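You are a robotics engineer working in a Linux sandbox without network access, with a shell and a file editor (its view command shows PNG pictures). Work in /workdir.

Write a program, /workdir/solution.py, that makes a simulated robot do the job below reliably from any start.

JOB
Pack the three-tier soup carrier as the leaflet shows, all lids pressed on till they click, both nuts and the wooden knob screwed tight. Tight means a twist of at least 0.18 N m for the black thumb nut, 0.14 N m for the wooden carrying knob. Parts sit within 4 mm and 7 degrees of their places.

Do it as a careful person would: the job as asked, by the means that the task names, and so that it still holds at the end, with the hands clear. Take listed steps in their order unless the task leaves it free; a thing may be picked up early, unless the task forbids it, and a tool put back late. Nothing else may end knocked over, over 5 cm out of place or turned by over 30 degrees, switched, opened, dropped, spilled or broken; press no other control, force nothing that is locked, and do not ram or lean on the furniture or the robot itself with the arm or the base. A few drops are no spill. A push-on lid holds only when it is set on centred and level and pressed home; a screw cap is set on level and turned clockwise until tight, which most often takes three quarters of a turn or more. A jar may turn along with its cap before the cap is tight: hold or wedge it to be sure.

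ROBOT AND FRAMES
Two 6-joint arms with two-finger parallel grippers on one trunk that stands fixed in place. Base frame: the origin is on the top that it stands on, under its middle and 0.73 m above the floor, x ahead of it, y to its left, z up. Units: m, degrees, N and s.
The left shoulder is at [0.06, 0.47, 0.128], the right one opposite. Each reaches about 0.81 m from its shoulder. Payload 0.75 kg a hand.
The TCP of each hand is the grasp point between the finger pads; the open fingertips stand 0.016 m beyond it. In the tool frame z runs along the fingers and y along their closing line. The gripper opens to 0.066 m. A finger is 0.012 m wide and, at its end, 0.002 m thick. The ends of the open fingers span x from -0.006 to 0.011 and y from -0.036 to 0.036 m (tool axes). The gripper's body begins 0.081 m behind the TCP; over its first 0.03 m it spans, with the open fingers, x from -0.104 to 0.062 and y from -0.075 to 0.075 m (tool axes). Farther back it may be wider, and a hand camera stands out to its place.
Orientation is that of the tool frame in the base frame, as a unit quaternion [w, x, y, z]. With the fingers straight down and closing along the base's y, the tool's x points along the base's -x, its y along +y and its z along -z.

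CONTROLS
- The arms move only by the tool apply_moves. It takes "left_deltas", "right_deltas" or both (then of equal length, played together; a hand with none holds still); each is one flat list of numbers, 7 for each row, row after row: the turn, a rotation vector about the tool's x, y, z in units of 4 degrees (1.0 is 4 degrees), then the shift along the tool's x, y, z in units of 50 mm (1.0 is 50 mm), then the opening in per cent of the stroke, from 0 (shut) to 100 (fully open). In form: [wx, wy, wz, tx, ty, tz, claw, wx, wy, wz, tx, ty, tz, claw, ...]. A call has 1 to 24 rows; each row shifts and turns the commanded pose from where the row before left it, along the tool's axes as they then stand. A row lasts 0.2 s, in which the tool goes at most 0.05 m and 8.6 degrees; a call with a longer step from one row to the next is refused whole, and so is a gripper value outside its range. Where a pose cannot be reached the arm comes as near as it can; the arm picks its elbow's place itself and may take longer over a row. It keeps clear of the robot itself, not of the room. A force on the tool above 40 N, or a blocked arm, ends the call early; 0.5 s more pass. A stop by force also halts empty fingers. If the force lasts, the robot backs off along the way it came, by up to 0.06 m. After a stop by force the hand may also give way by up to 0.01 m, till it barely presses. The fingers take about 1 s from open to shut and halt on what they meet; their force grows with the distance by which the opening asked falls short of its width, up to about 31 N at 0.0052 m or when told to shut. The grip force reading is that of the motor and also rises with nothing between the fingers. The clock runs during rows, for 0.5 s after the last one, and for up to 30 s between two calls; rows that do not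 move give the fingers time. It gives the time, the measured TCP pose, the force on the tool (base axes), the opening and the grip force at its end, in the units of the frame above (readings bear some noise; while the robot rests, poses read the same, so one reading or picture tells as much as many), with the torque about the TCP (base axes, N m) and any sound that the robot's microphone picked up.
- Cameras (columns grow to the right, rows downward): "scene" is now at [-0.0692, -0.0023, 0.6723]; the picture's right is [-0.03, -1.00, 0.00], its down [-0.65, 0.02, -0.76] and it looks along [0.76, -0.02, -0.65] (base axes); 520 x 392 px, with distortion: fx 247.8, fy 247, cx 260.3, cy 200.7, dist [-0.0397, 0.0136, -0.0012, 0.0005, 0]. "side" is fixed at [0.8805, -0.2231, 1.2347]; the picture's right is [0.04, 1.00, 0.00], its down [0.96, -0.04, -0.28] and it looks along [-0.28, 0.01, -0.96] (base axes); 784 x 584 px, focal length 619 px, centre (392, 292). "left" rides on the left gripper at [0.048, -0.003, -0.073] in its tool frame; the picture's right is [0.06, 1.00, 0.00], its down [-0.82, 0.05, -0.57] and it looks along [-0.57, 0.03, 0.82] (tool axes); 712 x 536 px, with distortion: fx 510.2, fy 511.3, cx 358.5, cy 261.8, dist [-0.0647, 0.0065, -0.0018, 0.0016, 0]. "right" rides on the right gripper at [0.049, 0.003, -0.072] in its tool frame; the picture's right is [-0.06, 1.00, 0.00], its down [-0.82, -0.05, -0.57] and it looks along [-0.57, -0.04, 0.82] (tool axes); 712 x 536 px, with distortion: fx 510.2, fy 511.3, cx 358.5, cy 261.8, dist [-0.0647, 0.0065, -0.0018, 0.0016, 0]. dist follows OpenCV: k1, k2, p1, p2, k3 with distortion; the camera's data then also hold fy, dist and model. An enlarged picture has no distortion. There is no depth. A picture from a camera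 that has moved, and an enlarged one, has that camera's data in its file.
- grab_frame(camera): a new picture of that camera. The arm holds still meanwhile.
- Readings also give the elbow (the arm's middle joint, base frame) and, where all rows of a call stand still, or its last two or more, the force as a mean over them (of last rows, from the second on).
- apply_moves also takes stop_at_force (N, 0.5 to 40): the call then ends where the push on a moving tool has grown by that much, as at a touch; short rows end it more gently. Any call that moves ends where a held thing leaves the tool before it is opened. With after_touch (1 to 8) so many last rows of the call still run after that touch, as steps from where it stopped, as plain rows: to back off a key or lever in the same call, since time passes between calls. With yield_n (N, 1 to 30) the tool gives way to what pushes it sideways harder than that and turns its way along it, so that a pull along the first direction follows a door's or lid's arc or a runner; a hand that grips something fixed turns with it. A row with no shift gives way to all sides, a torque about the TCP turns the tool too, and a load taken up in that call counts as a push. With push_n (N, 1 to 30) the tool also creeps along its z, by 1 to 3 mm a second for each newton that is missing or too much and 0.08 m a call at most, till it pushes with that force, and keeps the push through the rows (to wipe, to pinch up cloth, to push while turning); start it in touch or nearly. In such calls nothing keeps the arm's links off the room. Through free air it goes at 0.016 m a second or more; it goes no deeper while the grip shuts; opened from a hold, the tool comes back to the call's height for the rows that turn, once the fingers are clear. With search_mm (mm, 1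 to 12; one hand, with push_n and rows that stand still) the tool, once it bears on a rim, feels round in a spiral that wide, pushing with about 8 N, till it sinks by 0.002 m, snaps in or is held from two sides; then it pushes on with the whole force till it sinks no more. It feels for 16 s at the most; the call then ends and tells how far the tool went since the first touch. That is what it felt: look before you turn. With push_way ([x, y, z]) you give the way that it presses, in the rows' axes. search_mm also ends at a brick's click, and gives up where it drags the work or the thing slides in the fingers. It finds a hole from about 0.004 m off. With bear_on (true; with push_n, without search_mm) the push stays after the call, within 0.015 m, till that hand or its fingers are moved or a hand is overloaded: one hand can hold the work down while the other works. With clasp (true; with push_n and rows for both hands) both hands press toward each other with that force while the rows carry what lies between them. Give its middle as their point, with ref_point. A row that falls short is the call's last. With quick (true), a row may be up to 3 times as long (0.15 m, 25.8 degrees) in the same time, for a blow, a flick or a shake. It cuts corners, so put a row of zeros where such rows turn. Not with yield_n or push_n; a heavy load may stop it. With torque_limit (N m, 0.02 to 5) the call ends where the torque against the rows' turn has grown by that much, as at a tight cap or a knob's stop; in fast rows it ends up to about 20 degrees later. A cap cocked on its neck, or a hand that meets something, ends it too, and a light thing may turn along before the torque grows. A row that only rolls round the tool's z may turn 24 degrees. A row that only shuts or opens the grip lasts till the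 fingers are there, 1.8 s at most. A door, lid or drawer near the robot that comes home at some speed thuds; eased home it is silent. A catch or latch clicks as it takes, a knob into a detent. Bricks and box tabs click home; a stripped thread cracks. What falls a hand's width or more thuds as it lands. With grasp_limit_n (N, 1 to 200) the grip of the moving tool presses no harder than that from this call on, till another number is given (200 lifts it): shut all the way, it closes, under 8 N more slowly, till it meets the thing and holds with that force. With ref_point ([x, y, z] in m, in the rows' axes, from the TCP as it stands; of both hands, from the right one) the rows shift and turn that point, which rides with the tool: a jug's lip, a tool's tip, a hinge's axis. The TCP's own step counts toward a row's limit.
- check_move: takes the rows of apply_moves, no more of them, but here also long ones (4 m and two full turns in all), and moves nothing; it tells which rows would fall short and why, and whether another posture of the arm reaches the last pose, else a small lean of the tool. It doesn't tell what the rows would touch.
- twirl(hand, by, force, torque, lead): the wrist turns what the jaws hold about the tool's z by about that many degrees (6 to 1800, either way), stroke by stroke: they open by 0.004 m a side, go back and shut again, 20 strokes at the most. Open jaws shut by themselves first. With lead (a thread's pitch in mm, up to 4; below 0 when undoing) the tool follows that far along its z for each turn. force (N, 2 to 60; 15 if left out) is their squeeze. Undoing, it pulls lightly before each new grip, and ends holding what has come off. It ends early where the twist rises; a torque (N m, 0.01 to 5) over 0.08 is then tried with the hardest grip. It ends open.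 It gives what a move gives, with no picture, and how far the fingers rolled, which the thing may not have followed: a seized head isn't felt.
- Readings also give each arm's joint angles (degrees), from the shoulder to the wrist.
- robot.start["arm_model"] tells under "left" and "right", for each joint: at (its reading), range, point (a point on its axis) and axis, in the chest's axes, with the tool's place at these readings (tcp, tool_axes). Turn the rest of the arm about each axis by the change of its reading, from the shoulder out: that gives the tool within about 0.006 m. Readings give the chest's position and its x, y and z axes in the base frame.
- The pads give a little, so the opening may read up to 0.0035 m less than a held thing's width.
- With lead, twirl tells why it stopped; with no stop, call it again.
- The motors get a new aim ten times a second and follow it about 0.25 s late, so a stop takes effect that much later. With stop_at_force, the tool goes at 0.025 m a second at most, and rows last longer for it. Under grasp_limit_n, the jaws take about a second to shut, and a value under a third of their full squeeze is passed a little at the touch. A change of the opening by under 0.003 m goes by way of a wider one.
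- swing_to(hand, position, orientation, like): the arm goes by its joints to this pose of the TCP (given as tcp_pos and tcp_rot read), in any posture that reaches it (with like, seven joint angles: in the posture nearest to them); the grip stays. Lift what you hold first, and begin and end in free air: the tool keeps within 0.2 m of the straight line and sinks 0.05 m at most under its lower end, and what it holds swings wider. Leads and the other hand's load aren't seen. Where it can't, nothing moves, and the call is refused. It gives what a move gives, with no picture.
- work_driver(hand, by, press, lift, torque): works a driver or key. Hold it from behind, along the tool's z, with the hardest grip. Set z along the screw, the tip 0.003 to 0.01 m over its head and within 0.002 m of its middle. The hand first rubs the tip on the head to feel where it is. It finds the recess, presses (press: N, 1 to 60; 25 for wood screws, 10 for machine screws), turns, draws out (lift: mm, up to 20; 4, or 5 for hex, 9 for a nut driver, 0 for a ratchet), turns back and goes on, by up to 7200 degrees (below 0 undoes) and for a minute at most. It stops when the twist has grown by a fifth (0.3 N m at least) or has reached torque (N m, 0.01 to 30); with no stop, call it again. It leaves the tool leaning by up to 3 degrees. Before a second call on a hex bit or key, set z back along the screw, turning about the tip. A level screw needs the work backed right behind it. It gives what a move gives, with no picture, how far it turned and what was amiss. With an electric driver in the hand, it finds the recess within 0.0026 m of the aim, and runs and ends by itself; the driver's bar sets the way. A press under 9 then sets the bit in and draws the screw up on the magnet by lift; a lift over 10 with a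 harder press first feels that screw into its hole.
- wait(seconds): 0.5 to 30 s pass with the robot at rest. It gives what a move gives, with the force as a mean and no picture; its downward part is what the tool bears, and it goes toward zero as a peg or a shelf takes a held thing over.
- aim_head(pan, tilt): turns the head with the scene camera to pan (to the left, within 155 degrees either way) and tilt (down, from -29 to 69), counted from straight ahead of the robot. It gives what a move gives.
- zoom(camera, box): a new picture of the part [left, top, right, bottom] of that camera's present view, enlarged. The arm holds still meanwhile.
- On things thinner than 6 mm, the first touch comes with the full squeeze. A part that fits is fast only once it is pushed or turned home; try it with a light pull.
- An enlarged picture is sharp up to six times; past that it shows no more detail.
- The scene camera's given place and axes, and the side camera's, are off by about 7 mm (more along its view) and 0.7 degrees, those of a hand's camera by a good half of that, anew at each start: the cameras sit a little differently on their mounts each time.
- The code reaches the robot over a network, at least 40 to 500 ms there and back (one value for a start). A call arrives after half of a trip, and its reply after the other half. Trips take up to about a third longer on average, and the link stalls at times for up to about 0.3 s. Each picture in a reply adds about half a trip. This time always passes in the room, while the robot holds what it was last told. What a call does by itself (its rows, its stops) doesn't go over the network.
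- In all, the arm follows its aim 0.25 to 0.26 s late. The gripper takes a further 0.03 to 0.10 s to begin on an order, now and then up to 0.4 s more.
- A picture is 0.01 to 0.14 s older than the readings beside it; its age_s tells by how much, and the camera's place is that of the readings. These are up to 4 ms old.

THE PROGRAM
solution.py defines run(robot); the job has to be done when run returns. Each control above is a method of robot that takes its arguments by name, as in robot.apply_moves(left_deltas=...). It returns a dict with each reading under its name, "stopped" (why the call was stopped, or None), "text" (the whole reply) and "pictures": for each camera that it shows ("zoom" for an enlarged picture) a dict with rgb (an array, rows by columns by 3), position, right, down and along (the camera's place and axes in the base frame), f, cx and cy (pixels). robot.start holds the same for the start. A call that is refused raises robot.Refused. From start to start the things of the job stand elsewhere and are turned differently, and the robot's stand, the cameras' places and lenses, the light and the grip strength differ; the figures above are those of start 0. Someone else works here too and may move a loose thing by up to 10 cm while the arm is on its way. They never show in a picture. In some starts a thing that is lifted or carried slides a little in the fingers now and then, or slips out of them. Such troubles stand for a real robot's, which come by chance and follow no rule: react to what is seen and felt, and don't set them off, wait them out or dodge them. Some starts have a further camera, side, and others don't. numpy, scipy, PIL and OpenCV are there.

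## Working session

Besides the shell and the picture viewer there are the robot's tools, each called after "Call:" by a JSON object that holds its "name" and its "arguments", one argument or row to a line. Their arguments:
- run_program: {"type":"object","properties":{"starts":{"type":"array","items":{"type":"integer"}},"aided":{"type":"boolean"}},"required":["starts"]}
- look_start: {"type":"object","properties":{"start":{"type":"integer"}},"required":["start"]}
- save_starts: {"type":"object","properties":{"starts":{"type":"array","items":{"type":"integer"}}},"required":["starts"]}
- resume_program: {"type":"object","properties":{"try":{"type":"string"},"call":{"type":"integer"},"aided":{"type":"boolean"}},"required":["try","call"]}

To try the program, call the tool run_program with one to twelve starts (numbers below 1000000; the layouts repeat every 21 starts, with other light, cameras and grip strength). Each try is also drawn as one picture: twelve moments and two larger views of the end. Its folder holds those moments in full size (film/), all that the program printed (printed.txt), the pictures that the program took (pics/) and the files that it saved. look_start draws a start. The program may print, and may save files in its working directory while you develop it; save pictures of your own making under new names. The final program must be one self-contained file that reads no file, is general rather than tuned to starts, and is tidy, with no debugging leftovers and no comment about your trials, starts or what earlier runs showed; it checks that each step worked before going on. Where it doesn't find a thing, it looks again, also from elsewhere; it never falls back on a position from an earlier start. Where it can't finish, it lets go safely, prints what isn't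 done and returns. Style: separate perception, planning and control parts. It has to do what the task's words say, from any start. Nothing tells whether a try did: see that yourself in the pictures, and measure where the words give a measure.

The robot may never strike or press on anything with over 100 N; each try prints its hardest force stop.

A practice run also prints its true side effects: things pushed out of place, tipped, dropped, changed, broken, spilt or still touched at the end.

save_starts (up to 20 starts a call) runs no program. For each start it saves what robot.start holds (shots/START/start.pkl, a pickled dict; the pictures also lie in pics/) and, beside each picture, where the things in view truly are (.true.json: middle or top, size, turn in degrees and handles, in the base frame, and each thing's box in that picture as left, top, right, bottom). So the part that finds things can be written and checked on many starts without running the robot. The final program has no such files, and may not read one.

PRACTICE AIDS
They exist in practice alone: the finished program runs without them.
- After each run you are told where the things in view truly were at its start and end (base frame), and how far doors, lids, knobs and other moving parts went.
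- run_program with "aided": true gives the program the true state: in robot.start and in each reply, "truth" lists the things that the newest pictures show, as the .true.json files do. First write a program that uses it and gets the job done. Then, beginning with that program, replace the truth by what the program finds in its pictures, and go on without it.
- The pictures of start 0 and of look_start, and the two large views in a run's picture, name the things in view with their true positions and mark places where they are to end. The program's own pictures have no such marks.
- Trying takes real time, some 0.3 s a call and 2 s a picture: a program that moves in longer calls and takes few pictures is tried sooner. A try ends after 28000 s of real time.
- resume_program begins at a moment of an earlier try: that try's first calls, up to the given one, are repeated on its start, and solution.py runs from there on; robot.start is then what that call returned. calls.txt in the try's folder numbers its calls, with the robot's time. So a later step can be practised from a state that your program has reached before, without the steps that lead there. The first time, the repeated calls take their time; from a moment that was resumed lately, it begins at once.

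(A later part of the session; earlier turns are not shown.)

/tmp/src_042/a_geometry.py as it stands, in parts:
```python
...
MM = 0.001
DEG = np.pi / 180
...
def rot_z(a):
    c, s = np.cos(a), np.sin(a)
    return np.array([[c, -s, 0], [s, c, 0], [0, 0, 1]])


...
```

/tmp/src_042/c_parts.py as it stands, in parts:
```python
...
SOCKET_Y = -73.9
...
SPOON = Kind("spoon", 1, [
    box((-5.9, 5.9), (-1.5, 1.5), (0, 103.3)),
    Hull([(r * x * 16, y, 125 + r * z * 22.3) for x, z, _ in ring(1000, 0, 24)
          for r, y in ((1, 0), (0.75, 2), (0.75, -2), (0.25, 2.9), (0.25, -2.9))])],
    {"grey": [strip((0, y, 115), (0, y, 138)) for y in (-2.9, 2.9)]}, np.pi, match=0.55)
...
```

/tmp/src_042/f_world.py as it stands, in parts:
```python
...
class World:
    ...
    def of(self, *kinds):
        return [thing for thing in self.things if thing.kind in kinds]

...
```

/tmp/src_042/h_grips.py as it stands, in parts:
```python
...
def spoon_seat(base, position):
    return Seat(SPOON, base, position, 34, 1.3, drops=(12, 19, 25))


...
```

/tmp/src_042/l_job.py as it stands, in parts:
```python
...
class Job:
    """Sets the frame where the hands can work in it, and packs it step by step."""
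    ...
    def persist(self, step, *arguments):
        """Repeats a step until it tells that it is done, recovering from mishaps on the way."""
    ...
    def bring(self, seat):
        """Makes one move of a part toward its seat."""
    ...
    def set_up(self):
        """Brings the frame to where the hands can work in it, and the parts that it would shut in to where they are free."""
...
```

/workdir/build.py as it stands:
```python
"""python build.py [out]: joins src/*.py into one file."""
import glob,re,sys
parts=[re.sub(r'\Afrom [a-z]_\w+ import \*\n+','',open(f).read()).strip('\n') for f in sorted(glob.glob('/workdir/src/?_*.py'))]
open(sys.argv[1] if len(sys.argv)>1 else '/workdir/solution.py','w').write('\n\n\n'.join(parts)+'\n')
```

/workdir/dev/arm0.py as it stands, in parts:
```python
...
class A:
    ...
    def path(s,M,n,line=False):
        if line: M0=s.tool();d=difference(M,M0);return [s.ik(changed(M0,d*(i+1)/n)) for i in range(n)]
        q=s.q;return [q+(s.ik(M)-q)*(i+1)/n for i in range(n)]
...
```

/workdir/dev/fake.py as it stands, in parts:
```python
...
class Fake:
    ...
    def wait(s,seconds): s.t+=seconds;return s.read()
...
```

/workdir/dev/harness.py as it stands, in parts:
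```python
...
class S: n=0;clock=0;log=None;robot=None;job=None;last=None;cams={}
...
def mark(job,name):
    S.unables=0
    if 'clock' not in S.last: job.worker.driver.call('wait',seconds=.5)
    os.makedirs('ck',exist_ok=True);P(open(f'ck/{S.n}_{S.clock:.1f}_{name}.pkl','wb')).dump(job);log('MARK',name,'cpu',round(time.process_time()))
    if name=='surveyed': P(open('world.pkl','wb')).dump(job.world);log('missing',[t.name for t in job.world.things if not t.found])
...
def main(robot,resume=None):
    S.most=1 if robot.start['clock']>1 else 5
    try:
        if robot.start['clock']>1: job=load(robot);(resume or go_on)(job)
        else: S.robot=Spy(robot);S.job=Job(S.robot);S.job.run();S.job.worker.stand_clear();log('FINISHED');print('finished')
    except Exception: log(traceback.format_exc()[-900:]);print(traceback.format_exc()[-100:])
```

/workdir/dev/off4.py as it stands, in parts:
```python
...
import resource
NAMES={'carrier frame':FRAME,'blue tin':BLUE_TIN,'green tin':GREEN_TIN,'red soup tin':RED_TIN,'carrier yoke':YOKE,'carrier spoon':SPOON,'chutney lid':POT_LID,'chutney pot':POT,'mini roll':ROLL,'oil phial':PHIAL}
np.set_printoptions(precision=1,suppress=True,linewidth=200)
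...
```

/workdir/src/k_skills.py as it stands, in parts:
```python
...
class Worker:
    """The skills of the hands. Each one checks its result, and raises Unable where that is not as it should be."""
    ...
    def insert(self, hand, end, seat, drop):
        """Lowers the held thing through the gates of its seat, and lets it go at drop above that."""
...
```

```bash
cd /workdir && cat > dev/leanexp.py <<'E'
"""short try: the spoon into its socket again and again, with and without leaning it"""
from harness import *
lean=Worker.lean_on_rim
def truth(tag):
    r=S.robot.grab_frame(camera='scene');T={t['name']:t for t in (r['truth']['things'] if isinstance(r['truth'],dict) else r['truth'])}
    f,s=T.get('carrier frame'),T.get('carrier spoon')
    if f and s: print(tag,np.round((np.subtract(s['centre'],f['centre'])@rot_z(f['yaw']*DEG))[:2]/MM+[0,73.7],1),'tilt',s['tilt'],s['centre'][2])
def run_(job):
    W=job.world;w=job.worker
    job.persist(job.find_things);job.set_up()
    sp=W.of(SPOON)[0];seat=spoon_seat(job.frame,(0,SOCKET_Y,8))
    for on in (1,0,1,0,1):
        Worker.lean_on_rim=lean if on else lambda s,h,seat:seat.pose
        sp.grips_tried=[];job.persist(lambda:job.bring(seat) or True);mark(job,'spoon');truth('lean' if on else 'plain')
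    S.robot.wait(seconds=30);S.robot.wait(seconds=30);truth('later')
Job.run=run_
E
cat > solution.py <<'E'
import sys;sys.path.insert(0,'/workdir/dev')
from leanexp import *
def run(robot):
    main(robot)
E
python -c "import solution"; grep -rn "truth'\]\|truth\"\]" dev/*.py runs/00*/solution.py | head -3 | cut -c1-200
```

```text
dev/bun.py:76:st_truth=pickle.load(open('/workdir/runs/004_start0/log.pkl','rb'))[0]['truth']
dev/cal1.py:4:    st,log=pickle.load(open(f'/workdir/runs/{run}/log.pkl','rb'));parts=truthparts(st['truth'])
dev/leanexp.py:5:    r=S.robot.grab_frame(camera='scene');T={t['name']:t for t in (r['truth']['things'] if isinstance(r['truth'],dict) else r['truth'])}
```

Call:
{"name": "run_program", "arguments": {
  "starts": [139,142,147,148],
  "aided": true
}}

```text
start 139: the program ran to its end; ended at 545 s after 267 calls; force stops 1, the hardest at 42 N; side effects: none; picture: runs/043_start139/film.png
truly, at the start (base frame, m): carrier frame middle [0.411, -0.037, 0.093], turned -92.0 degrees; blue tin middle [0.36, -0.485, 0.034], turned -35.0 degrees; green tin middle [0.598, -0.481, 0.034], turned 170.0 degrees; red soup tin middle [0.327, 0.349, 0.034], turned -149.0 degrees; mini roll middle [0.273, -0.326, 0.015], turned 100.0 degrees; mini roll middle [0.382, -0.287, 0.024], turned -28.0 degrees; mini roll middle [0.597, -0.214, 0.024], turned 132.0 degrees; mini roll middle [0.498, -0.224, 0.024], turned 131.0 degrees; chutney pot middle [0.633, -0.07, 0.015], turned -80.0 degrees; oil phial middle [0.532, 0.196, 0.028], turned 19.0 degrees; chutney pot middle [0.625, -0.138, 0.015], turned -169.0 degrees; oil phial middle [0.246, 0.198, 0.019], turned 153.0 degrees; carrier yoke middle [0.466, 0.103, 0.026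], turned 9.0 degrees; carrier spoon middle [0.492, 0.18, 0.083], turned 90.0 degrees; chutney lid middle [0.65, -0.363, 0.016], turned 0.0 degrees; chutney lid middle [0.557, -0.02, 0.008], turned 88.0 degrees
truly, at the end (base frame, m): carrier frame middle [0.394, -0.1, 0.093], turned -62.0 degrees; blue tin middle [0.354, -0.544, 0.031], turned -24.0 degrees; green tin middle [0.598, -0.481, 0.034], turned 170.0 degrees; red soup tin middle [0.327, 0.349, 0.034], turned -149.0 degrees; mini roll middle [0.273, -0.326, 0.015], turned 100.0 degrees; mini roll middle [0.382, -0.287, 0.024], turned -28.0 degrees; mini roll middle [0.597, -0.214, 0.024], turned 132.0 degrees; mini roll middle [0.498, -0.224, 0.024], turned 131.0 degrees; chutney pot middle [0.633, -0.07, 0.015], turned -80.0 degrees; oil phial middle [0.532, 0.196, 0.028], turned 19.0 degrees; chutney pot middle [0.625, -0.138, 0.015], turned -169.0 degrees; oil phial middle [0.246, 0.198, 0.019], turned 153.0 degrees; carrier yoke middle [0.466, 0.103, 0.026], turned 9.0 degrees; carrier spoon middle [0.486, -0.34, 0.011], turned 36.0 degrees; chutney lid middle [0.65, -0.363, 0.016], turned 0.0 degrees; chutney lid middle [0.557, -0.02, 0.008], turned 88.0 degrees
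lean [ -0.7 151.1] tilt 0 0.082
('too many')
                                       ^^^^^^^^^^^^^^^^^^^^^^^^^^
KeyError: 'too many'

start 142: the program ran to its end; ended at 578 s after 325 calls; force stops 0; side effects: none; picture: runs/043_start142/film.png
truly, at the start (base frame, m): carrier frame middle [0.413, -0.012, 0.093], turned 92.0 degrees; blue tin middle [0.381, -0.438, 0.034], turned 106.0 degrees; green tin middle [0.589, -0.391, 0.034], turned 168.0 degrees; red soup tin middle [0.409, 0.387, 0.034], turned 102.0 degrees; mini roll middle [0.428, -0.299, 0.024], turned 168.0 degrees; mini roll middle [0.417, -0.218, 0.024], turned 128.0 degrees; mini roll middle [0.273, -0.272, 0.015], turned 1.0 degrees; mini roll middle [0.517, -0.261, 0.024], turned 98.0 degrees; chutney pot middle [0.618, 0.054, 0.015], turned 151.0 degrees; oil phial middle [0.294, 0.326, 0.019], turned 35.0 degrees; chutney pot middle [0.347, -0.152, 0.024], turned -122.0 degrees; oil phial middle [0.321, 0.222, 0.028], turned -3.0 degrees; carrier yoke middle [0.391, 0.153, 0.025], turned -22.0 degrees; carrier spoon middle [0.496, 0.233, 0.083], turned 90.0 degrees; chutney lid middle [0.59, -0.223, 0.017], turned 90.0 degrees; chutney lid middle [0.588, -0.033, 0.008], turned 94.0 degrees
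truly, at the end (base frame, m): carrier frame middle [0.357, -0.032, 0.093], turned 148.0 degrees; blue tin middle [0.381, -0.438, 0.034], turned 106.0 degrees; green tin middle [0.589, -0.391, 0.034], turned 168.0 degrees; red soup tin middle [0.409, 0.387, 0.034], turned 102.0 degrees; mini roll middle [0.428, -0.299, 0.024], turned 168.0 degrees; mini roll middle [0.417, -0.218, 0.024], turned 128.0 degrees; mini roll middle [0.273, -0.272, 0.015], turned 1.0 degrees; mini roll middle [0.517, -0.261, 0.024], turned 98.0 degrees; chutney pot middle [0.618, 0.054, 0.015], turned 151.0 degrees; oil phial middle [0.294, 0.326, 0.019], turned 35.0 degrees; chutney pot middle [0.347, -0.152, 0.024], turned -122.0 degrees; oil phial middle [0.321, 0.222, 0.028], turned -3.0 degrees; carrier yoke middle [0.391, 0.153, 0.025], turned -22.0 degrees; carrier spoon middle [0.396, 0.033, 0.082], turned 148.0 degrees; chutney lid middle [0.59, -0.223, 0.017], turned 90.0 degrees; chutney lid middle [0.588, -0.033, 0.008], turned 94.0 degrees
lean [ 0.5 -2.6] tilt 4 0.082
plain [0.4 3.2] tilt 2 0.082
lean [ 1.4 -2.1] tilt 4 0.082
plain [0.1 1.8] tilt 0 0.082
lean [ 1.4 -2.1] tilt 3 0.082
later [ 1.4 -2.1] tilt 3 0.082
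finished

start 147: the program ran to its end; ended at 557 s after 362 calls; force stops 0; side effects: none; picture: runs/043_start147/film.png
truly, at the start (base frame, m): carrier frame middle [0.51, -0.05, 0.093], turned 90.0 degrees; blue tin middle [0.445, -0.41, 0.034], turned 90.0 degrees; green tin middle [0.63, -0.45, 0.034], turned -112.0 degrees; red soup tin middle [0.372, 0.348, 0.034], turned -65.0 degrees; mini roll middle [0.371, -0.109, 0.015], turned -133.0 degrees; mini roll middle [0.441, -0.202, 0.024], turned 17.0 degrees; mini roll middle [0.715, -0.258, 0.015], turned 21.0 degrees; mini roll middle [0.326, -0.276, 0.015], turned 127.0 degrees; chutney pot middle [0.582, -0.276, 0.024], turned -179.0 degrees; oil phial middle [0.667, 0.199, 0.028], turned 148.0 degrees; chutney pot middle [0.555, -0.204, 0.024], turned 90.0 degrees; oil phial middle [0.505, 0.239, 0.028], turned 171.0 degrees; carrier yoke middle [0.467, 0.143, 0.026], turned 180.0 degrees; carrier spoon middle [0.544, 0.217, 0.083], turned 90.0 degrees; chutney lid middle [0.664, -0.118, 0.008], turned 25.0 degrees; chutney lid middle [0.64, -0.203, 0.017], turned 90.0 degrees
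truly, at the end (base frame, m): carrier frame middle [0.389, -0.081, 0.093], turned 121.0 degrees; blue tin middle [0.445, -0.41, 0.034], turned 90.0 degrees; green tin middle [0.63, -0.45, 0.034], turned -112.0 degrees; red soup tin middle [0.372, 0.348, 0.034], turned -65.0 degrees; mini roll middle [0.483, -0.275, 0.024], turned -164.0 degrees; mini roll middle [0.441, -0.202, 0.024], turned 17.0 degrees; mini roll middle [0.715, -0.258, 0.015], turned 21.0 degrees; mini roll middle [0.326, -0.276, 0.015], turned 127.0 degrees; chutney pot middle [0.582, -0.276, 0.024], turned -179.0 degrees; oil phial middle [0.667, 0.199, 0.028], turned 148.0 degrees; chutney pot middle [0.555, -0.204, 0.024], turned 90.0 degrees; oil phial middle [0.505, 0.239, 0.028], turned 171.0 degrees; carrier yoke middle [0.467, 0.143, 0.026], turned 180.0 degrees; carrier spoon middle [0.455, -0.043, 0.082], turned 121.0 degrees; chutney lid middle [0.664, -0.118, 0.008], turned 25.0 degrees; chutney lid middle [0.64, -0.203, 0.017], turned 90.0 degrees
lean [-1.4 -2.4] tilt 4 0.082
plain [-1.4  3.4] tilt 1 0.082
lean [-1.8 -1.1] tilt 2 0.082
plain [-1.9  2.5] tilt 0 0.082
lean [-1.4 -2.4] tilt 4 0.082
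later [-1.4 -2.4] tilt 4 0.082
finished

start 148: the program ran to its end; ended at 635 s after 338 calls; force stops 0; side effects: none; picture: runs/043_start148/film.png
truly, at the start (base frame, m): carrier frame middle [0.457, -0.067, 0.093], turned 88.0 degrees; blue tin middle [0.358, -0.437, 0.034], turned 163.0 degrees; green tin middle [0.561, -0.42, 0.034], turned 90.0 degrees; red soup tin middle [0.316, 0.367, 0.034], turned -119.0 degrees; mini roll middle [0.233, -0.304, 0.015], turned 171.0 degrees; mini roll middle [0.433, -0.231, 0.024], turned 28.0 degrees; mini roll middle [0.456, -0.316, 0.024], turned 93.0 degrees; mini roll middle [0.584, -0.097, 0.015], turned 2.0 degrees; chutney pot middle [0.661, -0.388, 0.02], turned -6.0 degrees; oil phial middle [0.589, 0.028, 0.019], turned -104.0 degrees; chutney pot middle [0.653, -0.072, 0.015], turned 102.0 degrees; oil phial middle [0.44, 0.32, 0.028], turned 115.0 degrees; carrier yoke middle [0.415, 0.105, 0.026], turned 180.0 degrees; carrier spoon middle [0.492, 0.18, 0.083], turned 90.0 degrees; chutney lid middle [0.568, -0.29, 0.017], turned 95.0 degrees; chutney lid middle [0.659, -0.147, 0.008], turned 1.0 degrees
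truly, at the end (base frame, m): carrier frame middle [0.392, -0.093, 0.093], turned 118.0 degrees; blue tin middle [0.358, -0.437, 0.034], turned 163.0 degrees; green tin middle [0.561, -0.42, 0.034], turned 90.0 degrees; red soup tin middle [0.316, 0.367, 0.034], turned -119.0 degrees; mini roll middle [0.233, -0.304, 0.015], turned 171.0 degrees; mini roll middle [0.433, -0.231, 0.024], turned 28.0 degrees; mini roll middle [0.456, -0.316, 0.024], turned 93.0 degrees; mini roll middle [0.584, -0.097, 0.015], turned 2.0 degrees; chutney pot middle [0.661, -0.388, 0.02], turned -6.0 degrees; oil phial middle [0.589, 0.028, 0.019], turned -104.0 degrees; chutney pot middle [0.653, -0.072, 0.015], turned 102.0 degrees; oil phial middle [0.44, 0.32, 0.028], turned 115.0 degrees; carrier yoke middle [0.415, 0.105, 0.026], turned -180.0 degrees; carrier spoon middle [0.459, -0.059, 0.082], turned 118.0 degrees; chutney lid middle [0.568, -0.29, 0.017], turned 95.0 degrees; chutney lid middle [0.659, -0.147, 0.008], turned 1.0 degrees
lean [-1.4 -1.4] tilt 2 0.082
plain [-0.9  1.7] tilt 0 0.082
lean [-0.1 -1.0] tilt 2 0.082
plain [0.9 3.0] tilt 2 0.082
lean [-1.4 -1.4] tilt 2 0.082
later [-1.4 -1.4] tilt 2 0.082
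finished
```

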